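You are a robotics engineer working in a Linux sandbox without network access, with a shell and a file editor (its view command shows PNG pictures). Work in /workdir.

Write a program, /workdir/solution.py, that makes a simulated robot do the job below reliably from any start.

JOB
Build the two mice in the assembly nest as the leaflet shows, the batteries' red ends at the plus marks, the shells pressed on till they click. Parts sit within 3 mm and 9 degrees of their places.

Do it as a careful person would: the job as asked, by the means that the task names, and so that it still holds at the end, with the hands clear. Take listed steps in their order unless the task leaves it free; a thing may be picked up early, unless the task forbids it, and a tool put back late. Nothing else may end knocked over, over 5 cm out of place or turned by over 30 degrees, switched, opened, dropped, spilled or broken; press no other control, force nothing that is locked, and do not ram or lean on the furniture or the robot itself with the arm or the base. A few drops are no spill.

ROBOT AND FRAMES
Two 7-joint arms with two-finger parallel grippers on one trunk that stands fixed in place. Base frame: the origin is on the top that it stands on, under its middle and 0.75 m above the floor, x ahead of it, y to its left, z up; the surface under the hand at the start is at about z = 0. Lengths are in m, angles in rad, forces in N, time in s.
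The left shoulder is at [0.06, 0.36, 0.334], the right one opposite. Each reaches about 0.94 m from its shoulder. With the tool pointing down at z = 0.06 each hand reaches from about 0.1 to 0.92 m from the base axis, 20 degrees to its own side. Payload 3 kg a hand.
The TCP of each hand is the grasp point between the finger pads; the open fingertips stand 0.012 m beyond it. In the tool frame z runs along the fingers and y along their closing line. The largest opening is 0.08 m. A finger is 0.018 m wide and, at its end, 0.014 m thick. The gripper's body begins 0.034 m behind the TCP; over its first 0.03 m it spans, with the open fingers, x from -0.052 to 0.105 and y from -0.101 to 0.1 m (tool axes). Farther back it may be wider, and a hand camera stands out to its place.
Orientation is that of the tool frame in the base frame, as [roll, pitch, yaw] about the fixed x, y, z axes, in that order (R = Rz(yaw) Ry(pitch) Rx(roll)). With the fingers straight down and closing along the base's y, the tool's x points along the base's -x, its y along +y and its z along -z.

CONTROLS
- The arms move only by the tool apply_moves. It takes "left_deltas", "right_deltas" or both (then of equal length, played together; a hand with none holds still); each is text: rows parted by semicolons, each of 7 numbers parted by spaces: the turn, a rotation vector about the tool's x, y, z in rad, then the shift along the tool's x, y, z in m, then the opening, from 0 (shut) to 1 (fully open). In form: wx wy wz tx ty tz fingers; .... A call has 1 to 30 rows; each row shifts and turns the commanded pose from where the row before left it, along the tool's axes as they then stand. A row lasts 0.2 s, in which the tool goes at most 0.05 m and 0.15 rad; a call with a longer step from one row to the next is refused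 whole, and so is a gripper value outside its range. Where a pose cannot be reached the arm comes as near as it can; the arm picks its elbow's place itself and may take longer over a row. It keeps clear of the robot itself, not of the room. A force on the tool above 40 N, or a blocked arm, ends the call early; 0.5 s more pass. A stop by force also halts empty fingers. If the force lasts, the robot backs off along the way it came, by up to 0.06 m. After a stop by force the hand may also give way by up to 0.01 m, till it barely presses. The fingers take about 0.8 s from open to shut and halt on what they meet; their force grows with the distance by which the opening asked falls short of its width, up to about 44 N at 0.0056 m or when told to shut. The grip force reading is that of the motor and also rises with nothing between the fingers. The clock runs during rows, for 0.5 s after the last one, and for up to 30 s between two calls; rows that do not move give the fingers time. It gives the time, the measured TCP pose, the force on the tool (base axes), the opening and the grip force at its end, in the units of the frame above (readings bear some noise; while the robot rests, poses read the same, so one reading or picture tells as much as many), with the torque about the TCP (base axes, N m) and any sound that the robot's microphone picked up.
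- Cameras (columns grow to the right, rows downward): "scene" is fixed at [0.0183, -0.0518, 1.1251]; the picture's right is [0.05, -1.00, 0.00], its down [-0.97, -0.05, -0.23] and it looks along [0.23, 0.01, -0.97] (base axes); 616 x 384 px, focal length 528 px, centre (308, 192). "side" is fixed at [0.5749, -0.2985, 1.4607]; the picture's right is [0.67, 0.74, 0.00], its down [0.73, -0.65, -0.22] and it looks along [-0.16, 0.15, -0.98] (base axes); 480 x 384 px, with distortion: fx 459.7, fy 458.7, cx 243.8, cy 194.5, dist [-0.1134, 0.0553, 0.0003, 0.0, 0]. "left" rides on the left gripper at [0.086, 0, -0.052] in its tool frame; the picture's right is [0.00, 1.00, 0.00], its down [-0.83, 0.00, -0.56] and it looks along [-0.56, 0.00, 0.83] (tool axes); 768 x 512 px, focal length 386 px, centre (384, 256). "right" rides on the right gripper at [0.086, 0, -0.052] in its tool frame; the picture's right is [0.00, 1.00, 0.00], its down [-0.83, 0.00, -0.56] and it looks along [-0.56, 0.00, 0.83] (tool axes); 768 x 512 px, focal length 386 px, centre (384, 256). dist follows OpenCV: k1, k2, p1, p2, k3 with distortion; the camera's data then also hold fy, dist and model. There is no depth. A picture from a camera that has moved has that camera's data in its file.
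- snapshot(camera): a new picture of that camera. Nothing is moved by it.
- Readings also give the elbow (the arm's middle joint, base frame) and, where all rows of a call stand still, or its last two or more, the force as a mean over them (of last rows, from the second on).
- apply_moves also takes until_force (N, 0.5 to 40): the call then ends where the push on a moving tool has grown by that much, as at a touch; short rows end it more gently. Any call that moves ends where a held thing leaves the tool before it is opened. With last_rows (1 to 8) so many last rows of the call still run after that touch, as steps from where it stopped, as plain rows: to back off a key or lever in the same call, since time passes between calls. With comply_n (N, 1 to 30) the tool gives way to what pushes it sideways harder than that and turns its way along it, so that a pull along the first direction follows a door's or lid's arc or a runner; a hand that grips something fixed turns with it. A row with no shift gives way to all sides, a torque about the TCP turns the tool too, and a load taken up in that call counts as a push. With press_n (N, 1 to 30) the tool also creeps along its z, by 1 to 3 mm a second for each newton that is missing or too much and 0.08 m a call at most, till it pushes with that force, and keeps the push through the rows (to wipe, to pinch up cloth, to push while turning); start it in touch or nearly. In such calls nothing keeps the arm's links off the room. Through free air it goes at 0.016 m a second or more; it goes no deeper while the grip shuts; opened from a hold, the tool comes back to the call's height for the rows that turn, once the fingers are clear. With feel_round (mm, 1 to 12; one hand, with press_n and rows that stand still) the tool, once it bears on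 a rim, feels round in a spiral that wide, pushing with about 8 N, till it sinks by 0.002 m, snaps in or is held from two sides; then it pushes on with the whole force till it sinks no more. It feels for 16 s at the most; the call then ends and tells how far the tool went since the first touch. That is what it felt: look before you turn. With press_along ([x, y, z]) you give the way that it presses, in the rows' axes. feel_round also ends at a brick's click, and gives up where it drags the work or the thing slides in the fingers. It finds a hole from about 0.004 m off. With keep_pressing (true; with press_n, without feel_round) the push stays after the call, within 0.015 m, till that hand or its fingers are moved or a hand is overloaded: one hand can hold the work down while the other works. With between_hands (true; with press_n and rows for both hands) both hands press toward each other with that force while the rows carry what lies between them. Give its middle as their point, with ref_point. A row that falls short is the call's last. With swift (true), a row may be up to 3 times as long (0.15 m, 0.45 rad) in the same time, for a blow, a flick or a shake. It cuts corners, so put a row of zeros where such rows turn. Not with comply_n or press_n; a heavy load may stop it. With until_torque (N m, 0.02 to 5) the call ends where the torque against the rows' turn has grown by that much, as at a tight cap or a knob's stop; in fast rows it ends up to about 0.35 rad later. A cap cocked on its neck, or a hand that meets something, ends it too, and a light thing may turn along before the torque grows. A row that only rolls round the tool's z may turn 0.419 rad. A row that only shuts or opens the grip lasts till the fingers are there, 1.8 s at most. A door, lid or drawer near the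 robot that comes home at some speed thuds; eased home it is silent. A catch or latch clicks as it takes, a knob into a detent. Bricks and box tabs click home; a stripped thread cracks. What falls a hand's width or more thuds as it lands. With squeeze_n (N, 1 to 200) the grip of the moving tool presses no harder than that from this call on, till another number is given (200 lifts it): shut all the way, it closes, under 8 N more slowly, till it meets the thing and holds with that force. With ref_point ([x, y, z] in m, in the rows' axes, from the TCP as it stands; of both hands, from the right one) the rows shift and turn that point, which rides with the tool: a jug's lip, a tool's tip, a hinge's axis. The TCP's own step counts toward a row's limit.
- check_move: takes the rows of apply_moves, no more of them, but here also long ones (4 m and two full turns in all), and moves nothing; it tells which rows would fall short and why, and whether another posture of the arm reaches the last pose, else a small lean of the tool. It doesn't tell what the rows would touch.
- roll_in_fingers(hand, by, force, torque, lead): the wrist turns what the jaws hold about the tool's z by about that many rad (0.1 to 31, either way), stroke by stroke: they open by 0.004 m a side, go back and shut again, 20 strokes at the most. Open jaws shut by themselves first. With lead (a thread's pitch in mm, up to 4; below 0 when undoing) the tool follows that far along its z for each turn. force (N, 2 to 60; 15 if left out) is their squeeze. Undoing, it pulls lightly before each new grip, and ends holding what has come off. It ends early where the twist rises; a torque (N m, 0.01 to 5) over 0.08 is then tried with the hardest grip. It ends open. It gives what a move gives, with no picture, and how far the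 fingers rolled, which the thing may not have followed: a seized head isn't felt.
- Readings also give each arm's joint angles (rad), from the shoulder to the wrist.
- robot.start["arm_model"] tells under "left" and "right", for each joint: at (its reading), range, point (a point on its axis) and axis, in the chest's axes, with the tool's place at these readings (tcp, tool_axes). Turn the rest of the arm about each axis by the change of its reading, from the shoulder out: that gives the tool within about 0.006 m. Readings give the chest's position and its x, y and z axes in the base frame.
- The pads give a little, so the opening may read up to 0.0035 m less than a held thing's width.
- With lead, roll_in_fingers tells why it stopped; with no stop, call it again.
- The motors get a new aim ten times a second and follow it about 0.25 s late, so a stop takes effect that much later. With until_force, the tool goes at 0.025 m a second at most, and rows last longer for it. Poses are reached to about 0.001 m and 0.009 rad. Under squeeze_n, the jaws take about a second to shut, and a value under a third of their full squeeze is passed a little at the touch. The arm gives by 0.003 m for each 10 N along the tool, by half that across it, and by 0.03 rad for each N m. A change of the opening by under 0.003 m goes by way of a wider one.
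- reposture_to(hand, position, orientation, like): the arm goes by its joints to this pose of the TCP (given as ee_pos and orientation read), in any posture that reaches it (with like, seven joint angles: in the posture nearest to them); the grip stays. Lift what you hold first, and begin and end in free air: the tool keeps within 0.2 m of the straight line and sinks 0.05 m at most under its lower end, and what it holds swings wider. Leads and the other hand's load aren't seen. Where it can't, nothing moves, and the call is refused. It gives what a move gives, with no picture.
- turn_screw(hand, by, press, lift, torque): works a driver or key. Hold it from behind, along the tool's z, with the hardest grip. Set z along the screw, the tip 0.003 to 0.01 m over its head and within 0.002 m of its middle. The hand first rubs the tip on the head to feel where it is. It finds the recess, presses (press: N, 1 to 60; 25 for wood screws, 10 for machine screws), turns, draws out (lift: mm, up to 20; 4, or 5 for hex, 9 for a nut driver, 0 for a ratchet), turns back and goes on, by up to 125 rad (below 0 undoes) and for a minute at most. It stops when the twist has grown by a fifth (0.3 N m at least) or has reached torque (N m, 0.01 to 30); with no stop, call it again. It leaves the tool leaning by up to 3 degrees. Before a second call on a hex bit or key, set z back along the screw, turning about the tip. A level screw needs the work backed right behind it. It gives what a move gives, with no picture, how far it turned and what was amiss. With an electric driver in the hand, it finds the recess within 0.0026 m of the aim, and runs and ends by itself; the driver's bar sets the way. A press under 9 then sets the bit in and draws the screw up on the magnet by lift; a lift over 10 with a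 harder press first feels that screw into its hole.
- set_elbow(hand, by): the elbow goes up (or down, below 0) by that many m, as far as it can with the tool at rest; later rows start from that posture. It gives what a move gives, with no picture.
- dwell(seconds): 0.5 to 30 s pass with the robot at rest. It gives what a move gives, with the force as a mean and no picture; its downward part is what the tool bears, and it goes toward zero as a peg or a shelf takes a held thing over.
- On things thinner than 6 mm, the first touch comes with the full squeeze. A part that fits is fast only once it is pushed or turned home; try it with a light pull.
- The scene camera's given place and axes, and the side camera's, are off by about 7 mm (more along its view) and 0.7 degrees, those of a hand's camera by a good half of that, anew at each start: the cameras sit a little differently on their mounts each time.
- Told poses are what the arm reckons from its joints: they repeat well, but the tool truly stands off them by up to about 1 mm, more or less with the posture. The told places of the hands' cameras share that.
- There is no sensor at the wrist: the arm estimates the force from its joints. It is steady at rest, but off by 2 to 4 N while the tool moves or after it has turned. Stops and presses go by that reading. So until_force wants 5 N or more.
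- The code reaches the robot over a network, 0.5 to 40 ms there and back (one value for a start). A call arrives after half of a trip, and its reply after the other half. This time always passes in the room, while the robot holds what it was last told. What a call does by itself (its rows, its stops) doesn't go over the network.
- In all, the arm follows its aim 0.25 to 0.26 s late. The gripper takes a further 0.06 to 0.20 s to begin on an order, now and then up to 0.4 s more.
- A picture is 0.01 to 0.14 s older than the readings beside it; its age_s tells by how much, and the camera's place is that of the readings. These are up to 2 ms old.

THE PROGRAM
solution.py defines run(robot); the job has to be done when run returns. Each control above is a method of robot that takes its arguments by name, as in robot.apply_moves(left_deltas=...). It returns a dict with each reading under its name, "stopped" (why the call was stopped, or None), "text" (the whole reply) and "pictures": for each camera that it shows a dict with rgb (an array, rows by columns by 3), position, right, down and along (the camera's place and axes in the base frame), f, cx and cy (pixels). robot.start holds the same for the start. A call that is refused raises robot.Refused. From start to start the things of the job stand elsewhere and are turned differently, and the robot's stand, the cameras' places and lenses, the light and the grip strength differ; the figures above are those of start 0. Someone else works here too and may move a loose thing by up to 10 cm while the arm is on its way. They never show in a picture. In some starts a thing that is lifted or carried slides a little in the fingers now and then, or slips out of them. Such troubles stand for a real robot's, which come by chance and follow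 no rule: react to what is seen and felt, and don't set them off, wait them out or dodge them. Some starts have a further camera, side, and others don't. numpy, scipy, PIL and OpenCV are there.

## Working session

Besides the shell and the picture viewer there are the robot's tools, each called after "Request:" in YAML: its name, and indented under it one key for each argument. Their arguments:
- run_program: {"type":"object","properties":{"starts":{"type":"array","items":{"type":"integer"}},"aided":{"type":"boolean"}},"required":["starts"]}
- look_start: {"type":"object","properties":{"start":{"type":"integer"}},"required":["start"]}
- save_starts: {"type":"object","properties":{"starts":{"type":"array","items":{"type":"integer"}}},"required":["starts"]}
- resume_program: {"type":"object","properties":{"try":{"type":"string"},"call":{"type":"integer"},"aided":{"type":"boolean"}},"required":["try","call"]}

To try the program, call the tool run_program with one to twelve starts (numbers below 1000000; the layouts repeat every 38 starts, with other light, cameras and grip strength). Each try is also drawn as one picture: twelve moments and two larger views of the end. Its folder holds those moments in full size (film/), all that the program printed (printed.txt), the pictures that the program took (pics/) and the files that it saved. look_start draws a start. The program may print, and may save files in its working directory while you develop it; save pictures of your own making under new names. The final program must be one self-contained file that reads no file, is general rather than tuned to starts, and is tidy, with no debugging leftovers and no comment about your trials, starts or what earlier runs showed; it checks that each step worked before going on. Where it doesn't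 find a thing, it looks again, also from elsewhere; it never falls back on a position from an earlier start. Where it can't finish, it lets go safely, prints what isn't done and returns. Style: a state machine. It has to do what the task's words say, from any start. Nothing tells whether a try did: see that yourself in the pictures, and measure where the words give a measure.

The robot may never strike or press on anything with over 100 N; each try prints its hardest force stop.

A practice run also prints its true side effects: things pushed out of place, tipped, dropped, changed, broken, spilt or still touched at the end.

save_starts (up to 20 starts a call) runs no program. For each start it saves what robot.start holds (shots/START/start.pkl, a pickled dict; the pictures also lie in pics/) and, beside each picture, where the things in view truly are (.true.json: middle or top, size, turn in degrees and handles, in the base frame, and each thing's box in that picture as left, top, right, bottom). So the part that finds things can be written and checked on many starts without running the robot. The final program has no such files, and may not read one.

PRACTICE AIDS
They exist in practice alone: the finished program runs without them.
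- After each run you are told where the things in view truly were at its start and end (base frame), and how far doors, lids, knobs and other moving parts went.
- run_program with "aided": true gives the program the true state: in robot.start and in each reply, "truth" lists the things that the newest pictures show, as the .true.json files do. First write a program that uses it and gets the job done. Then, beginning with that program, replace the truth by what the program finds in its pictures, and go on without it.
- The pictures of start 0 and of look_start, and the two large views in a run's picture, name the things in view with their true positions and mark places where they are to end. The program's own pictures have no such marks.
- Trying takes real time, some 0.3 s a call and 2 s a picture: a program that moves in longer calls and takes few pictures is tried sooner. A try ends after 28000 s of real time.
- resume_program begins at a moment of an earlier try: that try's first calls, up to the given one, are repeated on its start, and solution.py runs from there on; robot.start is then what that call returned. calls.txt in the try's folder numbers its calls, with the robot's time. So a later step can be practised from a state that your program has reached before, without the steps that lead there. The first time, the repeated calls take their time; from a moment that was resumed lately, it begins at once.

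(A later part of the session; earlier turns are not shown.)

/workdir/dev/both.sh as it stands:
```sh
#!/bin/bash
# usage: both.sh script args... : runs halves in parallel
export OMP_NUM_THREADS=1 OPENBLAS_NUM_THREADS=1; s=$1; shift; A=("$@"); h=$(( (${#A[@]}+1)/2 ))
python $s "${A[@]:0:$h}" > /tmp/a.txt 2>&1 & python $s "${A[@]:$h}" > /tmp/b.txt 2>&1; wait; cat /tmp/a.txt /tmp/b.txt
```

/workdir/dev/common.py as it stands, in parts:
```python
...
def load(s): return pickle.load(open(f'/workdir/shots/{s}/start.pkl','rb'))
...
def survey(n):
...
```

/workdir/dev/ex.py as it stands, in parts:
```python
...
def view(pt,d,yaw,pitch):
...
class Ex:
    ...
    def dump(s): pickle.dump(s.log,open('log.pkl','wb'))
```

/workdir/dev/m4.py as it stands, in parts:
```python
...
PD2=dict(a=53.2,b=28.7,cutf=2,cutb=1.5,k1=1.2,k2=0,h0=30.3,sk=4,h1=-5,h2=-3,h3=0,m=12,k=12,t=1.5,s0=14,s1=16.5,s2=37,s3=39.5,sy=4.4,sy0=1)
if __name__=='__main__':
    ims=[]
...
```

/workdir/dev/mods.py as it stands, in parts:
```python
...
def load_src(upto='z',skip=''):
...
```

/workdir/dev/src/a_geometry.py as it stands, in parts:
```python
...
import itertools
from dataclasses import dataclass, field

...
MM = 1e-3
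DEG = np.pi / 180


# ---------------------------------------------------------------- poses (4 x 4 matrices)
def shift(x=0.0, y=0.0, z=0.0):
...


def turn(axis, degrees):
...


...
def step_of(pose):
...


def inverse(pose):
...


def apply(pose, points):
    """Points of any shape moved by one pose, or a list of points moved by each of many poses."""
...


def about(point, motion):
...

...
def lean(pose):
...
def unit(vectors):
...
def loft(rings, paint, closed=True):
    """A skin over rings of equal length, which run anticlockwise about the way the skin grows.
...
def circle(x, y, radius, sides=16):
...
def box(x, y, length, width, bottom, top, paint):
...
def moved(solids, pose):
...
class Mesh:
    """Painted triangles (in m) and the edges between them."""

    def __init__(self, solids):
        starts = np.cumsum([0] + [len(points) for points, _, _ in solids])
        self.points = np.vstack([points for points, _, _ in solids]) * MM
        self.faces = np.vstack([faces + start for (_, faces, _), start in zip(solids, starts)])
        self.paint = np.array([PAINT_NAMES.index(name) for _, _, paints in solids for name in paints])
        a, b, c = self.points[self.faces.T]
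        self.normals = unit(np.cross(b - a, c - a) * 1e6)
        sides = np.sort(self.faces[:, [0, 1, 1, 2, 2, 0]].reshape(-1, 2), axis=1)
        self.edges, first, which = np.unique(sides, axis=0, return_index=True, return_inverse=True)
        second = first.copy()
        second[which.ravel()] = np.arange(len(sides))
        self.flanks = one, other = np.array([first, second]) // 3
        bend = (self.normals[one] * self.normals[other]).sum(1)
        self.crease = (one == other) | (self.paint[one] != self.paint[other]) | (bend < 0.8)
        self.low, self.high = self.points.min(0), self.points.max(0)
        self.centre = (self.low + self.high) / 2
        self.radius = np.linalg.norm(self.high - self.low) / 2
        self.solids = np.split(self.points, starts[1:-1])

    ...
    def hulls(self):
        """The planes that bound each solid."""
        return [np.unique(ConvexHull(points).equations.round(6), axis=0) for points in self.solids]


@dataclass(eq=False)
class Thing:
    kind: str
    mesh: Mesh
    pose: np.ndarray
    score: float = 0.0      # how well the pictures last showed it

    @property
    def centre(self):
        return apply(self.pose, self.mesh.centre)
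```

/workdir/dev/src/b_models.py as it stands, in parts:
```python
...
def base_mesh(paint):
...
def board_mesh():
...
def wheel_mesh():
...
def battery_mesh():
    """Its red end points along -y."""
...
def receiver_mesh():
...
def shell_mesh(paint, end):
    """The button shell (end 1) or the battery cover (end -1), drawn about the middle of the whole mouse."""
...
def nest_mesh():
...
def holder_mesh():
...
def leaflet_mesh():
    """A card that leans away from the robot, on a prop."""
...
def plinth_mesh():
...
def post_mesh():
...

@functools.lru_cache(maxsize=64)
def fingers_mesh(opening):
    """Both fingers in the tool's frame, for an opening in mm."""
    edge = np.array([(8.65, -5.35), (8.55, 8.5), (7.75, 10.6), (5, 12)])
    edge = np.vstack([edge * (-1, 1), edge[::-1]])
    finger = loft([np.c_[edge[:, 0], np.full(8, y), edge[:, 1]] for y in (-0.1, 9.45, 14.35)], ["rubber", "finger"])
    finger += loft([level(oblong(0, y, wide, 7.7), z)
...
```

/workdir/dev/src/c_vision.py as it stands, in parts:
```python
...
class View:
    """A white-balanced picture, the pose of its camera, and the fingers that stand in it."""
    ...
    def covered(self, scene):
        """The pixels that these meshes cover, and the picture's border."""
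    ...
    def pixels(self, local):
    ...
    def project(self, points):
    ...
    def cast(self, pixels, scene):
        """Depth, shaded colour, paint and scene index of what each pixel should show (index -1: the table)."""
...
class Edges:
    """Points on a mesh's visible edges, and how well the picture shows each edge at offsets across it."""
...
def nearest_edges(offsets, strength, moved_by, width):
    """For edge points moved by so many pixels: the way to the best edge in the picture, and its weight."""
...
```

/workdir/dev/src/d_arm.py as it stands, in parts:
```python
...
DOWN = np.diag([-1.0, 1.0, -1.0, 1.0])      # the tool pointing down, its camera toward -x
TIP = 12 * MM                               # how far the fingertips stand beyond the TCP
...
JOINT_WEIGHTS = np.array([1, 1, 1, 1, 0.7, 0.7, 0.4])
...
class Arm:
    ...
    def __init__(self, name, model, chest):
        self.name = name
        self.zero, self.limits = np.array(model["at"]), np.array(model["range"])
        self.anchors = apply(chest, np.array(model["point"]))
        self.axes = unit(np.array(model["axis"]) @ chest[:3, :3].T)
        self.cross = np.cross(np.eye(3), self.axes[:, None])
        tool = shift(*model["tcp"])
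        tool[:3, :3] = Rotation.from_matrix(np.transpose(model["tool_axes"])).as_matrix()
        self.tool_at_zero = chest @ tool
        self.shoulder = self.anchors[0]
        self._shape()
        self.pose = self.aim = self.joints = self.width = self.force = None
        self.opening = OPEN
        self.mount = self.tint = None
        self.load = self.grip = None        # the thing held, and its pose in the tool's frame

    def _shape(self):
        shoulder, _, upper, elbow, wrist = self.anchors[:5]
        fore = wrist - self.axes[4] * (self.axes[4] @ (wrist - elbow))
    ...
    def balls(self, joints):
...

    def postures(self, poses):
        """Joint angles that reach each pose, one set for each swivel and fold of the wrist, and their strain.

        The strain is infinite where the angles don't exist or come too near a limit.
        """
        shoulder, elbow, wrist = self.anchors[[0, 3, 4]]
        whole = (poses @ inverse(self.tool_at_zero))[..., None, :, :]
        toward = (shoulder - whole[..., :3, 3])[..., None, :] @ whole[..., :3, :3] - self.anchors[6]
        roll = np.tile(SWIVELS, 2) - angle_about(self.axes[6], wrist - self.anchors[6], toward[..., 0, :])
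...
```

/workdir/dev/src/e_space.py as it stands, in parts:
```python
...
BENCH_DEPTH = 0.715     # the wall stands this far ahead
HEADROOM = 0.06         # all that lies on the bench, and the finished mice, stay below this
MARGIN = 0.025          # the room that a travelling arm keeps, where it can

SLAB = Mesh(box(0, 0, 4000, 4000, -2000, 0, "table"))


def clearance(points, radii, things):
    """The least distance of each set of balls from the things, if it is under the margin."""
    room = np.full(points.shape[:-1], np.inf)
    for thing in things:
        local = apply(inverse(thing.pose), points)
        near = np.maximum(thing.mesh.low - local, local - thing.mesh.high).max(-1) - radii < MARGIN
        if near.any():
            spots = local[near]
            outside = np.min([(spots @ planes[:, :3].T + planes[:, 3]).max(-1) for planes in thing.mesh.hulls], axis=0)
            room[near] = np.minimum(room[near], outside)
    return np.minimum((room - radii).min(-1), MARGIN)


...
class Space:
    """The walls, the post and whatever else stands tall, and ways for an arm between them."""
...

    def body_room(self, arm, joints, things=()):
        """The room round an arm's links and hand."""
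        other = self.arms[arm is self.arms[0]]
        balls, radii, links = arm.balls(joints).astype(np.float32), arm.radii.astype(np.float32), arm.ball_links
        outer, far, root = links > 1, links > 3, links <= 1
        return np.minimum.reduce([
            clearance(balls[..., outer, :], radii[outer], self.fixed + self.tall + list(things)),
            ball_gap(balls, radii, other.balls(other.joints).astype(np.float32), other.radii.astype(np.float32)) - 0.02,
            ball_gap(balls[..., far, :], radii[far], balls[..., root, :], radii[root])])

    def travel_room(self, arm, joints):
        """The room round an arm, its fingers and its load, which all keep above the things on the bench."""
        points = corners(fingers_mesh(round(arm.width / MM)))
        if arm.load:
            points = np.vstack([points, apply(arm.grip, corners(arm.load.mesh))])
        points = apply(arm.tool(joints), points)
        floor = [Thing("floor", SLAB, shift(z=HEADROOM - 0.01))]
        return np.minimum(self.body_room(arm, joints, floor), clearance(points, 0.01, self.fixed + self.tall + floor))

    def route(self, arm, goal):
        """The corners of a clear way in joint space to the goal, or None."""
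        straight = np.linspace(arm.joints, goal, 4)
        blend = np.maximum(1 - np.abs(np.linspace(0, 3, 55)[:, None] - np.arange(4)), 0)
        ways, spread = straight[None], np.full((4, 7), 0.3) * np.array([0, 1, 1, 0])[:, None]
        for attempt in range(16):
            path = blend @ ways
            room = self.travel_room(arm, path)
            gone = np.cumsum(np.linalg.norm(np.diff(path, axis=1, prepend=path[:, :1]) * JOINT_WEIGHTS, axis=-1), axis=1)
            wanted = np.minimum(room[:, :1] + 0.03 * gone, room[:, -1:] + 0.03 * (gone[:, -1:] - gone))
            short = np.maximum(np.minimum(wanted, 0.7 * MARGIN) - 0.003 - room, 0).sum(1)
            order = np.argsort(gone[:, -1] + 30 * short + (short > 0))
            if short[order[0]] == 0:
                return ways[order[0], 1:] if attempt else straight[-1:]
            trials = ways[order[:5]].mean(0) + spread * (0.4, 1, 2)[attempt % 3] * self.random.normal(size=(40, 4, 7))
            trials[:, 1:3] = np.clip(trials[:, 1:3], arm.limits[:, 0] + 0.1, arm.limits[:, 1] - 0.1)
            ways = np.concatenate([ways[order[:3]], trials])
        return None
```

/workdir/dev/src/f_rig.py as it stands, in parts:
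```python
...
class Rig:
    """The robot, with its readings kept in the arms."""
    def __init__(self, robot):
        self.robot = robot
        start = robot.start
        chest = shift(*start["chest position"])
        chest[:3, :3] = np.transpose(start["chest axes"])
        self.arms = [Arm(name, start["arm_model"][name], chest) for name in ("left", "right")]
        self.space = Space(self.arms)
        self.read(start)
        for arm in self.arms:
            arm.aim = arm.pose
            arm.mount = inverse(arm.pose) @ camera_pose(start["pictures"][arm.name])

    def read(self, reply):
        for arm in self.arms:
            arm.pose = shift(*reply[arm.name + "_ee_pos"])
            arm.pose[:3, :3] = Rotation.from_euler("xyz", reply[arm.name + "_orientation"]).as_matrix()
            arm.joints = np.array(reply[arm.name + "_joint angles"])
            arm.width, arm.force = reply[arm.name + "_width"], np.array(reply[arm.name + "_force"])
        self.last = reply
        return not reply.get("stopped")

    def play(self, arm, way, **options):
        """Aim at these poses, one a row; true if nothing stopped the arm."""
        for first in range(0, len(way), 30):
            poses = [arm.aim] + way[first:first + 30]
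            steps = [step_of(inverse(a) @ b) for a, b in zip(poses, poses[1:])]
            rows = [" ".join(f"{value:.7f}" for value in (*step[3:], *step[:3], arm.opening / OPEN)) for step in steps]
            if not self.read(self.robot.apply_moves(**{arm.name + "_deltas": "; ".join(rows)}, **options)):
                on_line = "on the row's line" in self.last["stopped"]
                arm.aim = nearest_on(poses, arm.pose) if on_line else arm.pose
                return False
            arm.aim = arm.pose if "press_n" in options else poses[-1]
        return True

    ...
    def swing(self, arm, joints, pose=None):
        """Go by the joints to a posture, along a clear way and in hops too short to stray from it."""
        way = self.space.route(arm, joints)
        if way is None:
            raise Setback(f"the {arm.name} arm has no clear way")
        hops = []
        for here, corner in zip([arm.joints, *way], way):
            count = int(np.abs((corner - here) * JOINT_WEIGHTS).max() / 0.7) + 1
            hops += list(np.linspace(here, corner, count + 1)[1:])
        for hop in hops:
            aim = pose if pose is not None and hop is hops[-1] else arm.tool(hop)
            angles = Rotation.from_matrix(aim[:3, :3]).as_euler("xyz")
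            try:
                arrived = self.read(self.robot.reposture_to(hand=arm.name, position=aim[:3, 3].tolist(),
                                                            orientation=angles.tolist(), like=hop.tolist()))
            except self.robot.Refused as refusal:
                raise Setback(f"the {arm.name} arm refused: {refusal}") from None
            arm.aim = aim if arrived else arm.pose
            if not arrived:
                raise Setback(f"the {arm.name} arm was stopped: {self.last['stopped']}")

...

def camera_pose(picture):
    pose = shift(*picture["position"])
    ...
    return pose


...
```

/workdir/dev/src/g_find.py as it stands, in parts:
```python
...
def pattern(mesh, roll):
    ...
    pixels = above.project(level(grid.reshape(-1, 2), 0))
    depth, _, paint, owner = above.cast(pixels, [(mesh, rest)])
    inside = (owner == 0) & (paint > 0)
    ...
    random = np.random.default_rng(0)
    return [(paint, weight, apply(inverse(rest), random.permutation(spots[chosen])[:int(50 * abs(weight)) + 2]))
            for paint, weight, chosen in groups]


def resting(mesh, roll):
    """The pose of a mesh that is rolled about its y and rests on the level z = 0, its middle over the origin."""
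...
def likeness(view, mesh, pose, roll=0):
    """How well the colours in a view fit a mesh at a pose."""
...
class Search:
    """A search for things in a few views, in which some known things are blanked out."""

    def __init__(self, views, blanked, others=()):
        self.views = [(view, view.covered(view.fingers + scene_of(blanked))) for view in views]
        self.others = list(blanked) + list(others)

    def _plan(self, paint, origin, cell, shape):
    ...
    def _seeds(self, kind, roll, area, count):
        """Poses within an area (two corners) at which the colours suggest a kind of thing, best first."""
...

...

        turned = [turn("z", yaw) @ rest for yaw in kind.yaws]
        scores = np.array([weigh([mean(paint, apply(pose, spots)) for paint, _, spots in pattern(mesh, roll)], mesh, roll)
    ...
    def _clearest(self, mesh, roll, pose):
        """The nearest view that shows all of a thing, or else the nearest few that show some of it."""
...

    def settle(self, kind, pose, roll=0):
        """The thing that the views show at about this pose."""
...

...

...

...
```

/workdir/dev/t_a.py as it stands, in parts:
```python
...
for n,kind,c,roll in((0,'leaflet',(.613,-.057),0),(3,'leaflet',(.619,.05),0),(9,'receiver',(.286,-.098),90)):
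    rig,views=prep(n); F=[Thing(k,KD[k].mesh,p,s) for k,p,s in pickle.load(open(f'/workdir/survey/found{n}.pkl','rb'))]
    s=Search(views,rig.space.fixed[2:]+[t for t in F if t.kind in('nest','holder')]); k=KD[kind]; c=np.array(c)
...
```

```bash
cd /workdir/dev/src; python - <<'E'
import re
p='a_geometry.py'; s=open(p).read()
s=s.replace('''    def __init__(self, solids):
        starts =''','''    def __init__(self, solids):
        self.drawing = solids
        starts =''')
s=s.replace('''        return [np.unique(ConvexHull(points).equations.round(6), axis=0) for points in self.solids]
''','''        return [np.unique(ConvexHull(points).equations.round(6), axis=0) for points in self.solids]

    def joined(self, other, pose):
        return Mesh(self.drawing + moved(other.drawing, shift(*pose[:3, 3] / MM) @ shift(*-pose[:3, 3]) @ pose))
''')
s=s[:s.index('@dataclass(eq=False)\nclass Thing')]+'''@dataclass(eq=False)
class Thing:
    mesh: Mesh
    pose: np.ndarray
    kind: object = None
    score: float = 0.0      # how well the pictures last showed it

    @property
    def centre(self):
        return apply(self.pose, self.mesh.centre)

    @property
    def points(self):
        return apply(self.pose, self.mesh.points)
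'''
s=s.replace("from dataclasses import dataclass, field","from collections import Counter\nfrom dataclasses import dataclass, replace\nfrom enum import Enum, auto")
open(p,'w').write(s)
p='e_space.py'; s=open(p).read()
s=re.sub(r'Thing\("\w+", ','Thing(',s)
s=s.replace('''        self.fixed = [Thing(SLAB, shift(x=BENCH_DEPTH) @ turn("y", -90)), self.side_wall, Thing(post_mesh(), shift())]
        self.fixed += [Thing(plinth_mesh(), shift(*arm.shoulder[:2])) for arm in arms]
''','''        self.stands = [Thing(post_mesh(), shift())] + [Thing(plinth_mesh(), shift(*arm.shoulder[:2])) for arm in arms]
        self.fixed = [Thing(SLAB, shift(x=BENCH_DEPTH) @ turn("y", -90)), self.side_wall] + self.stands
''')
s=s.replace('''    def body_room(self, arm, joints, things=()):
        """The room round an arm's links and hand."""
        other = self.arms[arm is self.arms[0]]
''','''    def other(self, arm):
        return self.arms[arm is self.arms[0]]

    def body_room(self, arm, joints, things, beside):
        """The room round an arm's links and hand, with the other arm at the joint angles beside."""
        other = self.other(arm)
''')
s=s.replace("other.balls(other.joints)","other.balls(beside)").replace("self.fixed + self.tall + list(things)","self.fixed + self.tall + things")
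s=s.replace("def travel_room(self, arm, joints):","def travel_room(self, arm, joints, beside):").replace("self.body_room(arm, joints, floor), clearance(points, 0.01, self.fixed + self.tall + floor))","self.body_room(arm, joints, floor, beside), clearance(points, 0.01, self.fixed + self.tall + floor))")
s=s.replace("self.travel_room(arm, path)","self.travel_room(arm, path, self.other(arm).joints)")
open(p,'w').write(s)
E
git -C /workdir/dev init -q 2>/dev/null; mv g_find.py h_find.py
cat > g_kinds.py <<'E'
# ---------------------------------------------------------------- kinds of things, their grips and their seats

@dataclass(eq=False)
class Grip:
    tool: np.ndarray        # the tool's pose in the part's frame, once the fingers have shut
    width: float
    cost: float             # 0 for the surest grip
    skew: np.ndarray        # how far the tool may stand off that before; the shutting fingers turn the part


def pinch(x, tips, width, cost=0.0, y=0.0, yaw=0.0, tilt=0.0, skew=("x", 0)):
    """Grips from above at (x, y), the fingers' lowest point at the height tips (all in mm), with the hand either way round."""
    grips = []
    for way in (0, 180):
        tool = turn("z", yaw) @ turn("y", tilt) @ turn("z", way) @ DOWN
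        edge = apply(tool, np.c_[PAD_EDGE[:, 0], np.zeros(len(PAD_EDGE)), PAD_EDGE[:, 1]])
        spot = np.average(edge, axis=0, weights=np.exp(-edge[:, 2] / 3))
        tool = shift(*np.array([x - spot[0], y - spot[1], tips - edge[:, 2].min()]) * MM) @ tool
        grips.append(Grip(tool, width * MM, cost, about(np.array([0, 0, 0.7 * TIP]), turn(*skew))))
    return grips


def tilted(tilts, x, tips, width, cost=0.0, **place):
    return [grip for tilt in tilts for side in (-1, 1)
            for grip in pinch(x, tips, width, cost + 0.3 + tilt / 40, tilt=side * tilt, **place)]


def base_grips():
    grips = pinch(-5, 1.2, 57.4) + pinch(8, 1.2, 57.1, 0.4) + pinch(-18, 1.2, 57.5, 0.6) + tilted((15, 30), -5, 1.2, 57.4)
    return grips + pinch(-35, 9.5, 18.4, 2) + pinch(-35, 9.5, 10.9, 2, yaw=90)


def board_grips():
    grips = pinch(7.95, 9.8, 14.6) + tilted((12, 25, 38), 7.95, 9.8, 14.6)
    for lean_by in (-13, 13):
        grips += pinch(7.95, 11, 14.6, 1.2, skew=("x", lean_by)) + tilted((20,), 7.95, 11, 14.6, 1, skew=("x", lean_by))
    grips += pinch(7.95, 5.5, 10, 1, yaw=90) + tilted((15, 30), 7.95, 9.8, 10, 1, yaw=90)
    return grips


def wheel_grips():
    grips = pinch(0, 3.6, 6.8)
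    for tilt, tips in ((15, 4.9), (30, 5.7), (45, 5.9)):
        grips += [replace(grip, tool=turn("y", side * tilt) @ grip.tool) for side in (-1, 1) for grip in pinch(0, tips, 6.8, tilt / 40)]
    for tilt in (-55, -35, 35, 55):
        grips += [replace(grip, tool=turn("x", tilt) @ grip.tool) for grip in pinch(0, -3, 21.4, 2, yaw=90)]
    return grips


def battery_grips():
    grips = pinch(0, -2.2, 10, yaw=90) + tilted((15, 30, 45), 0, -3, 10, yaw=90) + pinch(0, -3, 43.7, 2)
    for y in (-17, -9, 9, 17):
        grips += pinch(0, -2.6, 10, 1 + abs(y) / 20, y=y, yaw=90)
    return grips


def receiver_grips():
    grips = pinch(0, 9.5, 15.6) + tilted((15, 30), 0, 9.5, 15.6) + pinch(0, 11.5, 7.5, 0.8, yaw=90) + tilted((15, 30), 0, 10.5, 7.5, 0.8, yaw=90)
    for side, tilt in itertools.product((-1, 1), (0, 45, 50, 55)):
        lying = about(np.array([0, 0, 14.8 * MM]), turn("y", side * 90))
        grips += [replace(grip, tool=lying @ grip.tool) for grip in pinch(0, 12, 15.6, 1.5, tilt=-side * tilt)]
    return grips


def shell_grips(end, near):
    return pinch(end * near, 1.5, 57.3) + pinch(end * 19, 1.5, 56.6, 1) + tilted((15, 30, 42), end * near, 1.5, 57.3, 0.5)


FLAT = ("y", 0)
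EITHER_WAY = (shift(), turn("z", 180))


@dataclass(eq=False)
class Kind:
    name: str
    mesh: Mesh
    count: int = 1
    yaws: range = range(0, 360, 15)         # the headings to try when looking for it
    rests: tuple = (FLAT,)                  # the turns that give its ways of lying
    perches: bool = False                   # it may well lie aslant on other things
    round: bool = False                     # a turn about its y makes no difference
    grips: tuple = ()
    seat: np.ndarray = None                 # its place in the mouse (a base's: in its half of the nest)
    twins: tuple = (shift(),)               # turns that make no difference there
    hover: float = 0.015                    # how far above its seat it is lined up
    drop: float = 0.0                       # how far above its seat the fingers must stop
    squeeze: float = 200
    clicks: bool = False


NEST = Kind("nest", nest_mesh(), yaws=range(-20, 21, 5))
LEAFLET = Kind("leaflet", leaflet_mesh(), yaws=range(-9, 10, 3))
HOLDER = Kind("holder", holder_mesh(), 2, range(-90, 90, 8))
CRADLE = shift(z=0.0258)    # a wheel's place in a holder

BOARD = Kind("circuit board", board_mesh(), 2, perches=True, grips=board_grips(), seat=shift(0.0192, 0, 0.0105), squeeze=25)
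WHEEL = Kind("wheel", wheel_mesh(), 2, range(0, 360, 30), (("x", 55),), round=True, grips=wheel_grips(),
             seat=shift(0.02715, 0, 0.0251), twins=EITHER_WAY, squeeze=25)
BATTERY = Kind("battery", battery_mesh(), 2, perches=True, round=True, grips=battery_grips(), seat=shift(-0.016, 0, 0.0132),
               hover=0.02, drop=0.0053, squeeze=25)
RECEIVER = Kind("receiver", receiver_mesh(), 2, range(0, 360, 20), (FLAT, ("y", 90)), grips=receiver_grips(),
                seat=shift(-0.035, 0, 0.008), twins=EITHER_WAY, hover=0.013)

COLOURS = {"white": 0.055, "blue": -0.055}      # each mouse's half of the nest
BASES = {colour: Kind(f"{colour} base", base_mesh(colour), grips=base_grips(), seat=shift(y=y, z=0.0198), hover=0.022)
         for colour, y in COLOURS.items()}
SHELLS, COVERS = ({colour: Kind(f"{colour} {name}", shell_mesh(colour, end), grips=shell_grips(end, near),
                                seat=shift(z=0.0068), hover=0.035, clicks=True) for colour in COLOURS}
                  for name, end, near in (("button shell", 1, 11.5), ("battery cover", -1, 9.5)))

# The leaflet's steps, each with the kind of part for either mouse.
STEPS = [BASES, *(dict.fromkeys(COLOURS, kind) for kind in (BOARD, WHEEL, BATTERY, RECEIVER)), SHELLS, COVERS]

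# Things are looked for in this order, so that the plainer ones are blanked out for the rest.
SEARCH_ORDER = [[NEST], [LEAFLET], [HOLDER], [BOARD], [*BASES.values(), *SHELLS.values(), *COVERS.values()],
                [WHEEL], [BATTERY], [RECEIVER]]


def upright(kind, pose, up):
    """A pose with a round part turned about its axle so that its z points as far up as it can."""
    return pose @ turn("y", np.arctan2(pose[:3, 0] @ up, pose[:3, 2] @ up) / DEG) if kind.round else pose
E
python - <<'E'
p='b_models.py'; s=open(p).read()
s=s.replace('''@functools.lru_cache(maxsize=64)
def fingers_mesh(opening):
    """Both fingers in the tool's frame, for an opening in mm."""
    edge = np.array([(8.65, -5.35), (8.55, 8.5), (7.75, 10.6), (5, 12)])
    edge = np.vstack([edge * (-1, 1), edge[::-1]])
    finger = loft([np.c_[edge[:, 0], np.full(8, y), edge[:, 1]] for y''','''PAD_EDGE = np.array([(-8.65, -5.35), (-8.55, 8.5), (-7.75, 10.6), (-5, 12), (5, 12), (7.75, 10.6), (8.55, 8.5), (8.65, -5.35)])


@functools.lru_cache(maxsize=64)
def fingers_mesh(opening):
    """Both fingers in the tool's frame, for an opening in mm."""
    finger = loft([np.c_[PAD_EDGE[:, 0], np.full(8, y), PAD_EDGE[:, 1]] for y''')
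open(p,'w').write(s)
E
cd ..; git add -A . >/dev/null 2>&1; git commit -qm wip 2>&1 | tail -1; git log --oneline | head -2
```

```text
bash: line 290: git: command not foundbash: git: command not found
```

```bash
cd /workdir/dev/src; python - <<'E'
p='h_find.py'; s=open(p).read()
s=s.replace("roll=0","rest=FLAT").replace("roll","rest")
s=s.replace('''    rest = resting(mesh, rest)
    points = apply(rest, mesh.points)''','''    lying = resting(mesh, rest)
    points = apply(lying, mesh.points)''').replace("[(mesh, rest)])","[(mesh, lying)])").replace("apply(inverse(rest), random","apply(inverse(lying), random")
s=s.replace('''    """The pose of a mesh that is rested about its y and rests on the level z = 0, its middle over the origin."""
    rested = turn("y", rest) @ shift(*-mesh.centre)
    return shift(z=-apply(rested, mesh.points)[:, 2].min()) @ rested''','''    """The pose of a mesh that is turned over by rest and lies on the level z = 0, its middle over the origin."""
    turned = turn(*rest) @ shift(*-mesh.centre)
    return shift(z=-apply(turned, mesh.points)[:, 2].min()) @ turned''')
s=s.replace('''        mesh, rest = kind.mesh, resting(kind.mesh, rest)
        size = np.ptp(apply(rest, mesh.points)''','''        mesh, lying = kind.mesh, resting(kind.mesh, rest)
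        size = np.ptp(apply(lying, mesh.points)''').replace('turn("z", yaw) @ rest for','turn("z", yaw) @ lying for')
s=s.replace('''    def __init__(self, views, blanked, others=()):
        self.views = [(view, view.covered(view.fingers + scene_of(blanked))) for view in views]
        self.others = list(blanked) + list(others)
''','''    def __init__(self, views, blanked, supports):
        self.views = [(view, view.covered(view.fingers + scene_of(blanked))) for view in views]
        self.others, self.supports = blanked + supports, supports
''')
s=s[:s.index("    def settle(self")]+'''    def settle(self, kind, pose):
        """The thing that the views show at about this pose."""
        mesh, centre = kind.mesh, apply(pose, kind.mesh.centre)
        rest = max(kind.rests, key=lambda rest: np.abs(turn(*rest)[2, :3] @ pose[2, :3]))
        others, views = nearby(self.others, centre, mesh.radius), self._clearest(mesh, rest, pose)
        if not views:
            return Thing(mesh, pose, kind)
        toward = views[0].pose[:3, 3] - centre
        reach = int(np.clip((0.003 + mesh.radius / 8) * views[0].focal / np.linalg.norm(toward), 5, 18))

        def attempt(seed, rise, tilt):
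            found, score = fit(mesh, seed, views, scene_of(others), (8, 8, rise, tilt, tilt, 10), (reach, 4, 2))
            return Thing(mesh, upright(kind, found, UP), kind, score + max(likeness(view, mesh, found, rest) for view in views))

        best = attempt(pose, 0.7, 0.4)
        if self.supports and kind is not WHEEL and clearance(centre[None], mesh.radius, others) < 0:
            ways = range(0, 360, 60) if 0.3 < best.score < 1.25 else ()
            for seed in [best.pose] + [about(centre, turn("z", way) @ turn("y", 18) @ turn("z", -way)) @ pose for way in ways]:
                leaning = attempt(shift(*toward * 0.005 / toward[2]) @ seed, 6, 8)
                best = leaning if leaning.score > best.score + 0.03 else best
        return best

    def candidates(self, kind, area, count):
        """Things of a kind that may lie in an area, each with its score."""
        for rest in kind.rests:
            for pose in self._seeds(kind, rest, area, count):
                yield self.settle(kind, shift(z=height_of(self.supports, apply(pose, kind.mesh.centre))) @ pose)


def overlap(a, b):
    """Whether the middle of either thing lies over the other."""
    def over(one, other):
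        spot = apply(inverse(other.pose), np.r_[one.centre[:2], other.centre[2]])
        return (np.abs(spot - other.mesh.centre) < (other.mesh.high - other.mesh.low) / 2 + 2 * MM).all()
    return over(a, b) or over(b, a)


def lies_over(upper, lower):
    outlines = [cv2.convexHull((thing.points[:, :2] / MM).astype(np.float32)) for thing in (upper, lower)]
    return cv2.intersectConvexConvex(*outlines)[0] > 3


def scene_of(things):
    return [(thing.mesh, thing.pose) for thing in things]


def nearby(things, point, distance):
    return [thing for thing in things if np.linalg.norm(thing.centre - point) < thing.mesh.radius + distance + 0.03]


def height_of(things, point):
    """How high the things reach at a point."""
    above = View(None, (1e4, 0.5, 0.5), shift(*point[:2], 1) @ turn("x", 180), [])
    depth = above.cast(np.array([(0.0, 0.0), (40, 40), (-40, -40)]), scene_of(things))[0]
    return max(1 - np.median(depth), 0)


class Bench:
    """What is known to lie on the bench."""

    def __init__(self, space):
        self.space = space
        self.things = []
        self.mice = {}              # by colour: the base in the nest, with all that is built on it
        self.used = Counter()       # how many parts of each kind are in the mice
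        self.upset = set()          # kinds that have fallen or been pushed, and may lie anyhow

    def of(self, *kinds):
        return [thing for thing in self.things if thing.kind in kinds]

    @property
    def nest(self):
        return self.of(NEST)[0]

    @property
    def parts(self):
        return [thing for thing in self.things if thing.kind.grips]

    def around(self, point, distance, without=None):
        return [thing for thing in nearby(self.things + list(self.mice.values()), point, distance) if thing is not without]

    def area(self, kind):
        """The corners of the area where a kind of thing may lie."""
        if kind is NEST:
            return np.array([(0.05, -0.6), (0.5, 0.5)])
        x, y = self.nest.pose[:2, 3]
        return np.array([(x + 0.17, y - 0.12), (x + 0.3, y + 0.12)] if kind is LEAFLET else [(-0.02, y - 0.56), (0.68, y + 0.57)])

    def scan(self, views, stale=(), window=(-np.inf, np.inf)):
        """Look within a window (two corners) for all that is missing, and afresh for the stale things; gives what was found."""
        self.things = [thing for thing in self.things if thing not in stale]
        known = len(self.things)
        for tier in SEARCH_ORDER:
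            wanted = Counter({kind: kind.count - self.used[kind] - len(self.of(kind)) for kind in tier})
            found = []
            for kind in +wanted:
                if kind is NEST or self.of(NEST):
                    hints = [thing.pose for thing in stale if thing.kind is kind]
                    found += self._candidates(kind, views, np.clip(self.area(kind), *window), hints)
            for thing in sorted(found, key=lambda thing: -thing.score):
                if thing.score > thing.kind.least and wanted[thing.kind] > 0 and not any(overlap(thing, other) for other in self.of(*tier)):
                    self.things.append(thing)
                    wanted[thing.kind] -= 1
        return self.things[known:]

    def _candidates(self, kind, views, area, hints):
        mice = list(self.mice.values())
        supports = self.of(NEST, HOLDER) + mice if kind.perches or kind is WHEEL or kind in self.upset else []
        if kind not in self.upset:
            supports = [thing for thing in supports if thing not in mice]
        search = Search(views, [thing for thing in self.space.stands + self.things + mice if thing not in supports], supports)
        if kind is WHEEL:
            hints = hints + [holder.pose @ CRADLE for holder in self.of(HOLDER)]
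        found = [search.settle(kind, pose) for pose in hints]
        if kind is not WHEEL or kind in self.upset:
            found += search.candidates(kind, area, kind.seeds)
        return found
'''
open(p,'w').write(s)
p='g_kinds.py'; s=open(p).read()
s=s.replace('''    rests: tuple = (FLAT,) ''','''    seeds: int = 4                          # how many likely places to try
    least: float = 0.6                      # the least score at which it counts as found
    rests: tuple = (FLAT,) ''')
s=s.replace('''range(0, 360, 30), (("x", 55),), round''','''range(0, 360, 30), rests=(FLAT, ("x", 55)), round''')
s=s.replace('''range(0, 360, 20), (FLAT, ("y", 90)), grips''','''range(0, 360, 20), 7, 0.9, (FLAT, ("y", 90)), grips''')
s=s.replace("yaws=range(-20, 21, 5))","yaws=range(-20, 21, 5), seeds=2)").replace("yaws=range(-9, 10, 3))","yaws=range(-9, 10, 3), seeds=2)")
open(p,'w').write(s)
p='a_geometry.py'; s=open(p).read()
s=s.replace("DEG = np.pi / 180\n","DEG = np.pi / 180\nUP = np.array([0.0, 0.0, 1.0])\n")
open(p,'w').write(s)
p='e_space.py'; s=open(p).read()
s=s.replace('''def clearance(points, radii, things):
    """The least distance of each set of balls from the things, if it is under the margin."""''','''def clearance(points, radii, things, margin=MARGIN):
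    """The least distance of each set of balls from the things, if it is under the margin."""''').replace("- radii < MARGIN","- radii < margin").replace("(room - radii).min(-1), MARGIN)","(room - radii).min(-1), margin)")
s=s.replace('''SLAB = Mesh(box(0, 0, 4000, 4000, -2000, 0, "table"))
''','''SLAB = Mesh(box(0, 0, 4000, 4000, -2000, 0, "table"))
TABLE = Thing(SLAB, shift())
''')
s=s.replace('''    def other(self, arm):''','''    def lay_out(self, nest, leaflet):
        """The bench ends to the right of this station, and another station begins to its left."""
        y = nest.pose[1, 3]
        self.side_wall.pose[1, 3] = y - 0.68
        self.tall = [leaflet, Thing(Mesh(box(800, 500, 1000, 1000, 0, 270, "paper")), shift(y=y + 0.6))]

    def other(self, arm):''')
open(p,'w').write(s)

p='d_arm.py'; s=open(p).read()
s=s.replace('''        self.load = self.grip = None        # the thing held, and its pose in the tool's frame
''','''        self.load = self.grip = None        # the thing held, and its pose in the tool's frame
        joints, strain = self.postures(shift(0.4, self.shoulder[1], 0.6) @ DOWN)
        self.rest = joints[strain.argmin()]  # where it waits while the other arm works
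''')
open(p,'w').write(s)

p='f_rig.py'; s=open(p).read()
s=s.replace('''        self.space = Space(self.arms)
''','''        self.space = Space(self.arms)
        self.sounds = []
''')
s=s.replace('''        self.last = reply
        return not reply.get("stopped")''','''        self.stop = reply.get("stopped")
        self.sounds += [reply["heard"]] if reply.get("heard") else []
        return not self.stop''').replace('''self.last["stopped"]''','self.stop').replace('''self.last['stopped']''','self.stop')
s=s[:s.index("    def postures(self")]+'''    def ways_to(self, arm, poses, costs):
        """The cost, joint angles and pose of the free postures that reach any of the poses, best first."""
        joints, strain = arm.postures(np.array(poses))
        which, kind = np.nonzero(np.isfinite(strain))
        joints = joints[which, kind]
        room = self.space.travel_room(arm, joints, self.space.other(arm).rest)
        cost = (strain + np.reshape(costs, (-1, 1)))[which, kind] + 40 * (MARGIN - room) + 0.15 * np.abs(joints - arm.joints) @ JOINT_WEIGHTS
        return [(cost[k], joints[k], poses[which[k]]) for k in np.argsort(cost) if room[k] > 0.003]

    def park(self, arm):
        if np.abs(arm.joints - arm.rest).max() > 0.2:
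            self.swing(arm, arm.rest)

    def picture(self, arm):
        picture = self.robot.snapshot(camera=arm.name)["pictures"][arm.name]
        rgb = picture["rgb"].astype(np.float32)
        if arm.tint is None:
            arm.tint = unit(np.median(rgb[200:].reshape(-1, 3), axis=0)) * 3 ** 0.5
        rgb /= (arm.tint * np.median(rgb[200::4, ::4])).astype(np.float32)
        return rgb, (picture["f"], picture["cx"], picture["cy"])

    def look(self, arm):
        rgb, lens = self.picture(arm)
        if not arm.sighted:
            self.sight(arm, rgb, lens)
        return View(rgb, lens, arm.pose @ arm.mount, [(fingers_mesh(round(arm.width / MM, 1)), arm.pose)])

    @staticmethod
    def sight(arm, rgb, lens):
        """Correct the camera's place on the hand from where it sees the open fingers."""
        views, mesh, slack = [View(rgb, lens, DOWN @ arm.mount, [])], fingers_mesh(round(arm.width / MM)), (4, 4, 4, 0.4, 0.4, 0.4)
        fits = []
        for offset in sorted(itertools.product((0, -0.006, 0.006), repeat=3), key=np.linalg.norm):
            seed = DOWN @ arm.mount @ shift(*offset) @ inverse(arm.mount)
            fits.append(fit(mesh, seed, views, [], slack, (24, 8, 3), home=DOWN))
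            if sum(score > 0.5 for _, score in fits) == 2:
                break
        pose, score = fit(mesh, max(fits, key=lambda found: found[1])[0], views, [], slack, (3, 2, 2), home=DOWN)
        if score > 0.45:
            arm.mount, arm.sighted = inverse(pose) @ DOWN @ arm.mount, True


'''+s[s.index("def camera_pose"):]
open(p,'w').write(s)
p='d_arm.py'; s=open(p).read()
s=s.replace("        self.mount = self.tint = None\n","        self.mount = self.tint = None       # the camera's pose on the hand, and its colour cast\n        self.sighted = False                # whether the mount has been measured\n")
open(p,'w').write(s)
E
cat > i_plan.py <<'E'
# ---------------------------------------------------------------- choosing arms, grips and places

CARRY = HEADROOM + 0.012    # the height at which a load's lowest point travels
DETOUR = 6                  # the cost of setting a part down and gripping it anew
UNSURE = 8                  # how much more a grip's cost counts when the part is to be seated from it


@dataclass(eq=False)
class Reach:
    """How an arm brings its tool down to a pose, to pick a part up or to put it down."""
    arm: Arm
    pose: np.ndarray
    rise: float                 # how far above the pose the arm arrives and leaves
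    cost: float
    gap: float                  # how much wider than the part the fingers open
    joints: np.ndarray = None   # the posture up there
    grip: Grip = None
    host: Thing = None          # what the part is put on, if not on the bench
    place: np.ndarray = None    # the part's pose on the host, or on the bench
    colour: str = None          # the mouse that it is seated in

    @property
    def raised(self):
        return shift(z=self.rise) @ self.pose


@functools.cache
def finger_points(opening):
    mesh = fingers_mesh(opening)
    points = np.vstack([np.linspace(a, b, int(np.linalg.norm(b - a) / 0.003) + 2) for a, b in mesh.points[mesh.edges]])
    return np.unique(points[points[:, 2] > -0.036].round(4), axis=0)


def finger_cost(pose, width, gap, things):
    """How tight it is for the fingers at a pose, shut on a part and opened by a gap; infinite if they touch something."""
    points = apply(pose, np.vstack([finger_points(round(opening / MM)) for opening in (width, width + gap)]))
    room, side_room = clearance(np.stack([points, points + 3 * MM * UP]), 0, things + [TABLE], 4 * MM)
    return 2 - side_room / (2 * MM) if room > 0.3 * MM else np.inf


def rise_for(tool, part):
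    return max(CARRY - min(part.points[:, 2].min(), tool[2, 3] - TIP), 0.035)


class Planner:
    def __init__(self, space, bench):
        self.space, self.bench = space, bench
        self.spoilt = Counter()     # what has gone wrong with this step so far, as extra cost

    def _posed(self, reaches, things):
        """Those reaches that an arm can make, each with its best posture, cheapest first."""
        found = []
        for arm in self.space.arms:
            own = [reach for reach in reaches if reach.arm is arm]
            if not own:
                continue
            joints, strain = arm.postures(np.array([(reach.pose, reach.raised) for reach in own]))
            smooth = np.abs(joints[:, 0] - joints[:, 1]).max(-1) < 0.6
            cost = np.where(smooth, strain.max(1), np.inf)
            which, kind = np.nonzero(np.isfinite(cost))
            room = self.space.body_room(arm, joints[which, :, kind], things + [TABLE], self.space.other(arm).rest).min(-1)
            cost[which, kind] += np.where(room > 0.003, 40 * (MARGIN - room), np.inf)
            found += [replace(reach, joints=joints[k, 1, cost[k].argmin()], cost=reach.cost + cost[k].min())
                      for k, reach in enumerate(own) if np.isfinite(cost[k].min())]
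        return sorted(found, key=lambda reach: reach.cost)

    def picks(self, part, others):
        reaches, close = [], nearby(others + self.space.stands, part.centre, 0.06)
        for grip in part.kind.grips:
            pose = part.pose @ grip.tool @ grip.skew
            if lean(pose) > 120 * DEG:
                cost, gap = min((finger_cost(pose, grip.width, gap, close) + extra, gap) for gap, extra in ((0.012, 0), (0.006, 0.6)))
                reaches += [Reach(arm, pose, rise_for(pose, part), cost + grip.cost + self.spoilt[arm, grip], gap, grip=grip)
                            for arm in self.space.arms if np.isfinite(cost)]
        return self._posed(reaches, others + [part])

    def _placings(self, arm, part, held, width, goals):
        """Ways to put a held part down; each goal is a host, a pose on it and a mouse's colour."""
        kind, reaches = part.kind, []
        held = upright(kind, held, -UP)
        for host, place, colour in goals:
            goal = replace(part, pose=place if host is None else host.pose @ place)
            pose = goal.pose @ inverse(held)
            if lean(pose) > 120 * DEG:
                drop, gap = (kind.drop, 0.004) if colour and kind.drop else (0, 0.008)
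                pose = shift(z=drop) @ pose
                cost = finger_cost(pose, width, gap, self.bench.around(goal.centre, 0.06, part))
                reaches += [Reach(arm, pose, rise_for(pose, goal), cost + self.spoilt[arm, colour], gap, host=host, place=place, colour=colour)
                            for _ in [0] if np.isfinite(cost)]
        return self._posed(reaches, self.bench.around(self.bench.nest.centre, 1, part))

    def seating(self, arm, part, held, width, colours):
        """The best way to seat a held part in one of these mice, or None."""
        goals = [(self.bench.mice.get(colour, self.bench.nest), part.kind.seat @ twin, colour)
                 for colour in colours for twin in part.kind.twins]
        return next(iter(self._placings(arm, part, held, width, goals)), None)

    def _free_spots(self, arm, part):
        """Spots on the bench with room for a part, within easy reach of this arm and of one that reaches the nest."""
        nest = self.bench.nest.centre
        spots = np.array([(x, nest[1] + y, 0.004) for x in np.arange(0.14, 0.6, 0.02) for y in np.arange(-0.48, 0.49, 0.02)])
        things = self.bench.around(nest, 1, part) + self.space.stands + self.space.tall
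        room = clearance(spots[:, None], part.mesh.radius, things, 0.05)

        def stretch(arm, points):
            return np.maximum(np.abs(np.linalg.norm((points - arm.shoulder)[..., :2], axis=-1) - 0.51) - 0.17, 0)

        cost = 60 * (0.05 - room) + np.linalg.norm(spots - nest, axis=1) + 20 * stretch(arm, spots)
        cost += 20 * np.min([stretch(other, spots) + stretch(other, nest) for other in self.space.arms], axis=0)
        cost[room < 0.005] = np.inf
        for _ in range(6):
            best = spots[cost.argmin()]
            if np.isfinite(cost.min()):
                yield best[:2]
            cost[np.linalg.norm(spots - best, axis=1) < 0.07] = np.inf

    def standing(self, arm, part, held, width):
        """The best way to set a held part down where it can be picked up well, or None."""
        if part.kind is WHEEL:
            wheels = [wheel for wheel in self.bench.of(WHEEL) if wheel is not part]
            goals = [(holder, CRADLE @ twin, None) for holder in self.bench.of(HOLDER) for twin in EITHER_WAY
                     if not any(overlap(holder, wheel) for wheel in wheels)]
            return next(iter(self._placings(arm, part, held, width, goals)), None)
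        fallback = None
        for spot in self._free_spots(arm, part):
            goals = [(None, shift(*spot) @ turn("z", yaw) @ resting(part.mesh, FLAT), None) for yaw in range(0, 360, 45)]
            for reach in self._placings(arm, part, held, width, goals)[:2]:
                picks = self.picks(replace(part, pose=reach.place), self.bench.around(np.r_[spot, 0], 0.2, part))
                if any(pick.grip.cost == 0 and self._serves_nest(pick.arm) for pick in picks):
                    return reach
                fallback = fallback or reach
        return fallback

    def _serves_nest(self, arm):
        poses = [self.bench.nest.pose @ shift(x, y, 0.04) @ DOWN for x in (-0.035, 0.027) for y in COLOURS.values()]
        return np.isfinite(arm.postures(np.array(poses))[1].min(1)).all()

    def fetch(self, part, colours, without=None):
        """The best way to pick a part up for seating in one of these mice, or for setting it aside; or None."""
        others = [thing for thing in self.bench.around(part.centre, 0.3, part) if thing is not without]
        options = []
        for pick in self.picks(part, others):
            if options and pick.cost > min(total for total, _, _ in options):
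                break
            seating = self.seating(pick.arm, part, inverse(pick.grip.tool), pick.grip.width, colours)
            options += [(pick.cost + seating.cost + UNSURE * pick.grip.cost, pick, True)] if seating else []
            options.append((pick.cost + self.detour(part) + (100 if part.kind is WHEEL else 0), pick, False))
        patience = 4
        for total, pick, direct in sorted(options, key=lambda option: option[0]):
            patience -= not direct
            if direct or patience >= 0 and self.standing(pick.arm, part, inverse(pick.grip.tool), pick.grip.width):
                return replace(pick, cost=total)
        return None

    def detour(self, part):
        return DETOUR + self.spoilt[part.kind]

    def destination(self, arm, grip, colours):
        """Where the part in this hand goes next."""
        seating = self.seating(arm, arm.load, arm.grip, grip.width, colours)
        if seating and (arm.load.kind is WHEEL or seating.cost + UNSURE * grip.cost < self.detour(arm.load)):
            return seating
        return self.standing(arm, arm.load, arm.grip, grip.width) or seating

    def burden(self, part):
        """A part that lies on this one, or None."""
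        return next((other for other in self.bench.parts if other.kind is not WHEEL and other.centre[2] > part.centre[2] + MM
                     and other.mesh.radius < part.mesh.radius and lies_over(other, part)), None)

    def blocker(self, part, colours):
        """A part that can be moved and keeps the hand from this one, or None."""
        others = sorted((other for other in nearby(self.bench.parts, part.centre, 0.1) if other is not part and other.kind is not WHEEL),
                        key=lambda other: np.linalg.norm(other.centre - part.centre))
        movable = [other for other in others if self.fetch(other, ())]
        return next((other for other in movable if self.fetch(part, colours, other)), movable[0] if movable else None)
E
cd ..; cat > off.py <<'E'
"""offline access to surveys"""
import mods,pickle,os,cv2,time,sys,numpy as np
S=mods.load_src(os.environ.get('UPTO','z')); globals().update({k:v for k,v in S.__dict__.items() if not k.startswith('__')})
from common import tile,label,load,survey,save
from dbg import d6,draw,TN,bind
bind(S)
np.set_printoptions(suppress=True,linewidth=200,precision=2)
class Replay:
    Refused=KeyError
    def __init__(s,n): s.start,s.log=survey(n); s.k=0
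    def snapshot(s,camera): s.k+=1; return s.log[s.k-1]
NOM=np.eye(4); NOM[:3,:3]=Rotation.from_matrix(np.array([[0,-.828,-.5607],[1,0,0],[0,-.5607,.828]])).as_matrix(); NOM[:3,3]=[.086,0,-.052]
def truths(n):
    st,log=survey(n); T={}
    for r in [st]+log:
        for t in r['truth']:
            if 'centre' in t: T[(t['name'],tuple(t['centre']))]=t
    return list(T.values())
def prep(n):
    rb=Replay(n); rig=Rig(rb); V=[]
    for a in rig.arms: a.mount=NOM
    for r in rb.log:
        (k,p),=r['pictures'].items(); a=rig.arms[k=='right']; a.pose=camera_pose(p)@inverse(NOM); a.width=.08
        was=a.sighted; V.append(rig.look(a))
        if not a.sighted: print('CAL failed',n,k)
    return rig,V
KD={k.name:k for tier in SEARCH_ORDER for k in tier}
def found(n):
    rig=Rig(Replay(n)); b=Bench(rig.space); b.things=[Thing(KD[k].mesh,p,KD[k],s) for k,p,s in pickle.load(open(f'/workdir/survey/found{n}.pkl','rb'))]
    rig.space.lay_out(b.nest,b.of(LEAFLET)[0]); return rig,b
E
cat > dbg.py <<'E'
import numpy as np,cv2
def bind(m):
    global S; S=m
TN={'leaflet':'leaflet','holder':'parts holder','circuit board':'circuit board','wheel':'scroll wheel','white base':'white mouse base','blue base':'blue mouse base','battery':'red-tipped battery','receiver':'small receiver'}
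TN.update({f'{c} {k}':f'{c} {k}' for c in('white','blue') for k in('button shell','battery cover')})
def d6(a,b):
    s=S.step_of(S.inverse(a)@b); return np.r_[s[:3]*1e3,np.degrees(s[3:])]
def draw(view,items,size=420,half=None,gamma=.7):
    es=[S.Edges(view,m,p,o+view.fingers,2) for m,p,o in items]; px=np.vstack([e.pixels for e in es]+[view.project(S.apply(items[0][1],items[0][0].points))])
    lo,hi=px.min(0),px.max(0); c=(lo+hi)/2; half=half or (hi-lo).max()/2+14; s=size/2/half
    M=np.array([[-s,0,(c[0]+half)*s],[0,-s,(c[1]+half)*s]])
    im=cv2.warpAffine(view.rgb,M,(size,size),flags=cv2.INTER_CUBIC); im=(255*np.clip(im/2.3,0,1)**gamma).astype(np.uint8)
    for e,(m,p,o) in zip(es,items):
        if len(e.points):
            w=S.nearest_edges(e.offsets,e.strength,np.zeros(len(e.points)),2.)[1]
            for q,k in zip(e.pixels@M[:,:2].T+M[:,2],w): cv2.circle(im,tuple((q*16).astype(int)),10,(0,255,0) if k>.3 else (255,0,0),-1,cv2.LINE_AA,4)
    return im
E
cat > t_find.py <<'E'
from off import *
def report(n,known,t):
    TR=truths(n); out=[]
    for th in known:
        c=th.centre; cand=[u for u in TR if u['name']==TN.get(th.kind.name)]; e=''
        if cand:
            u=min(cand,key=lambda u:np.hypot(*(c[:2]-u['centre'][:2]))); d=np.hypot(*(c[:2]-u['centre'][:2]))/MM; dy=(np.degrees(np.arctan2(-th.pose[0,1],th.pose[1,1]))-90-u['yaw']+180)%360-180
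            if th.kind in(HOLDER,RECEIVER,WHEEL): dy=(dy+90)%180-90
            if d>7 or abs(dy)>15: e=' !%.0fmm %.0fdeg(%.2f,%.2f)t%d'%(d,dy,c[0],c[1],u['tilt'])
        if e or th.score<th.kind.least+.25: out.append('%s %.2f%s'%(''.join(w[:3] for w in th.kind.name.split()),th.score,e))
    for u in TR:
        if u['name'] in TN.values() and u['centre'][1]<.61 and not any(TN.get(t.kind.name)==u['name'] and np.hypot(*(t.centre[:2]-u['centre'][:2]))<.03 for t in known): out.append('MISS %s %s'%(u['name'],u['centre']))
    if out or len(known)!=18: print(n,len(known),'%.0fs'%t,'; '.join(out),flush=True)
if __name__=='__main__':
  for n in map(int,sys.argv[1:]):
    t0=time.time(); rig,views=prep(n); b=Bench(rig.space); known=b.scan(views); report(n,known,time.time()-t0)
    pickle.dump([(t.kind.name,t.pose,t.score) for t in known],open(f'/workdir/survey/found{n}.pkl','wb'))
E
time ./both.sh t_find.py $(seq 0 37)
```

```text
1 18 13s blubas 1.04 !3mm 180deg(0.22,-0.01)t0
4 18 15s blubatcov 1.39 !10mm 94deg(0.62,-0.17)t0
7 18 15s cirboa 0.79
9 18 12s rec 1.00
12 18 15s lea 0.72 !13mm -2deg(0.60,-0.03)t0; cirboa 0.78 !6mm 20deg(0.15,0.21)t24
20 17 11s rec 1.41 !5mm 16deg(0.55,-0.60)t0; MISS leaflet [0.595, -0.222, 0.133]
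24 18 13s whe 0.82
26 18 15s whibutshe 0.79 !5mm 28deg(0.25,0.03)t0
35 18 13s lea 1.24 !13mm -0deg(0.62,0.00)t0
37 18 12s whibatcov 1.27 !8mm 97deg(0.23,0.35)t0
real	4m9.090s
user	7m34.865s
sys	0m21.253s
```

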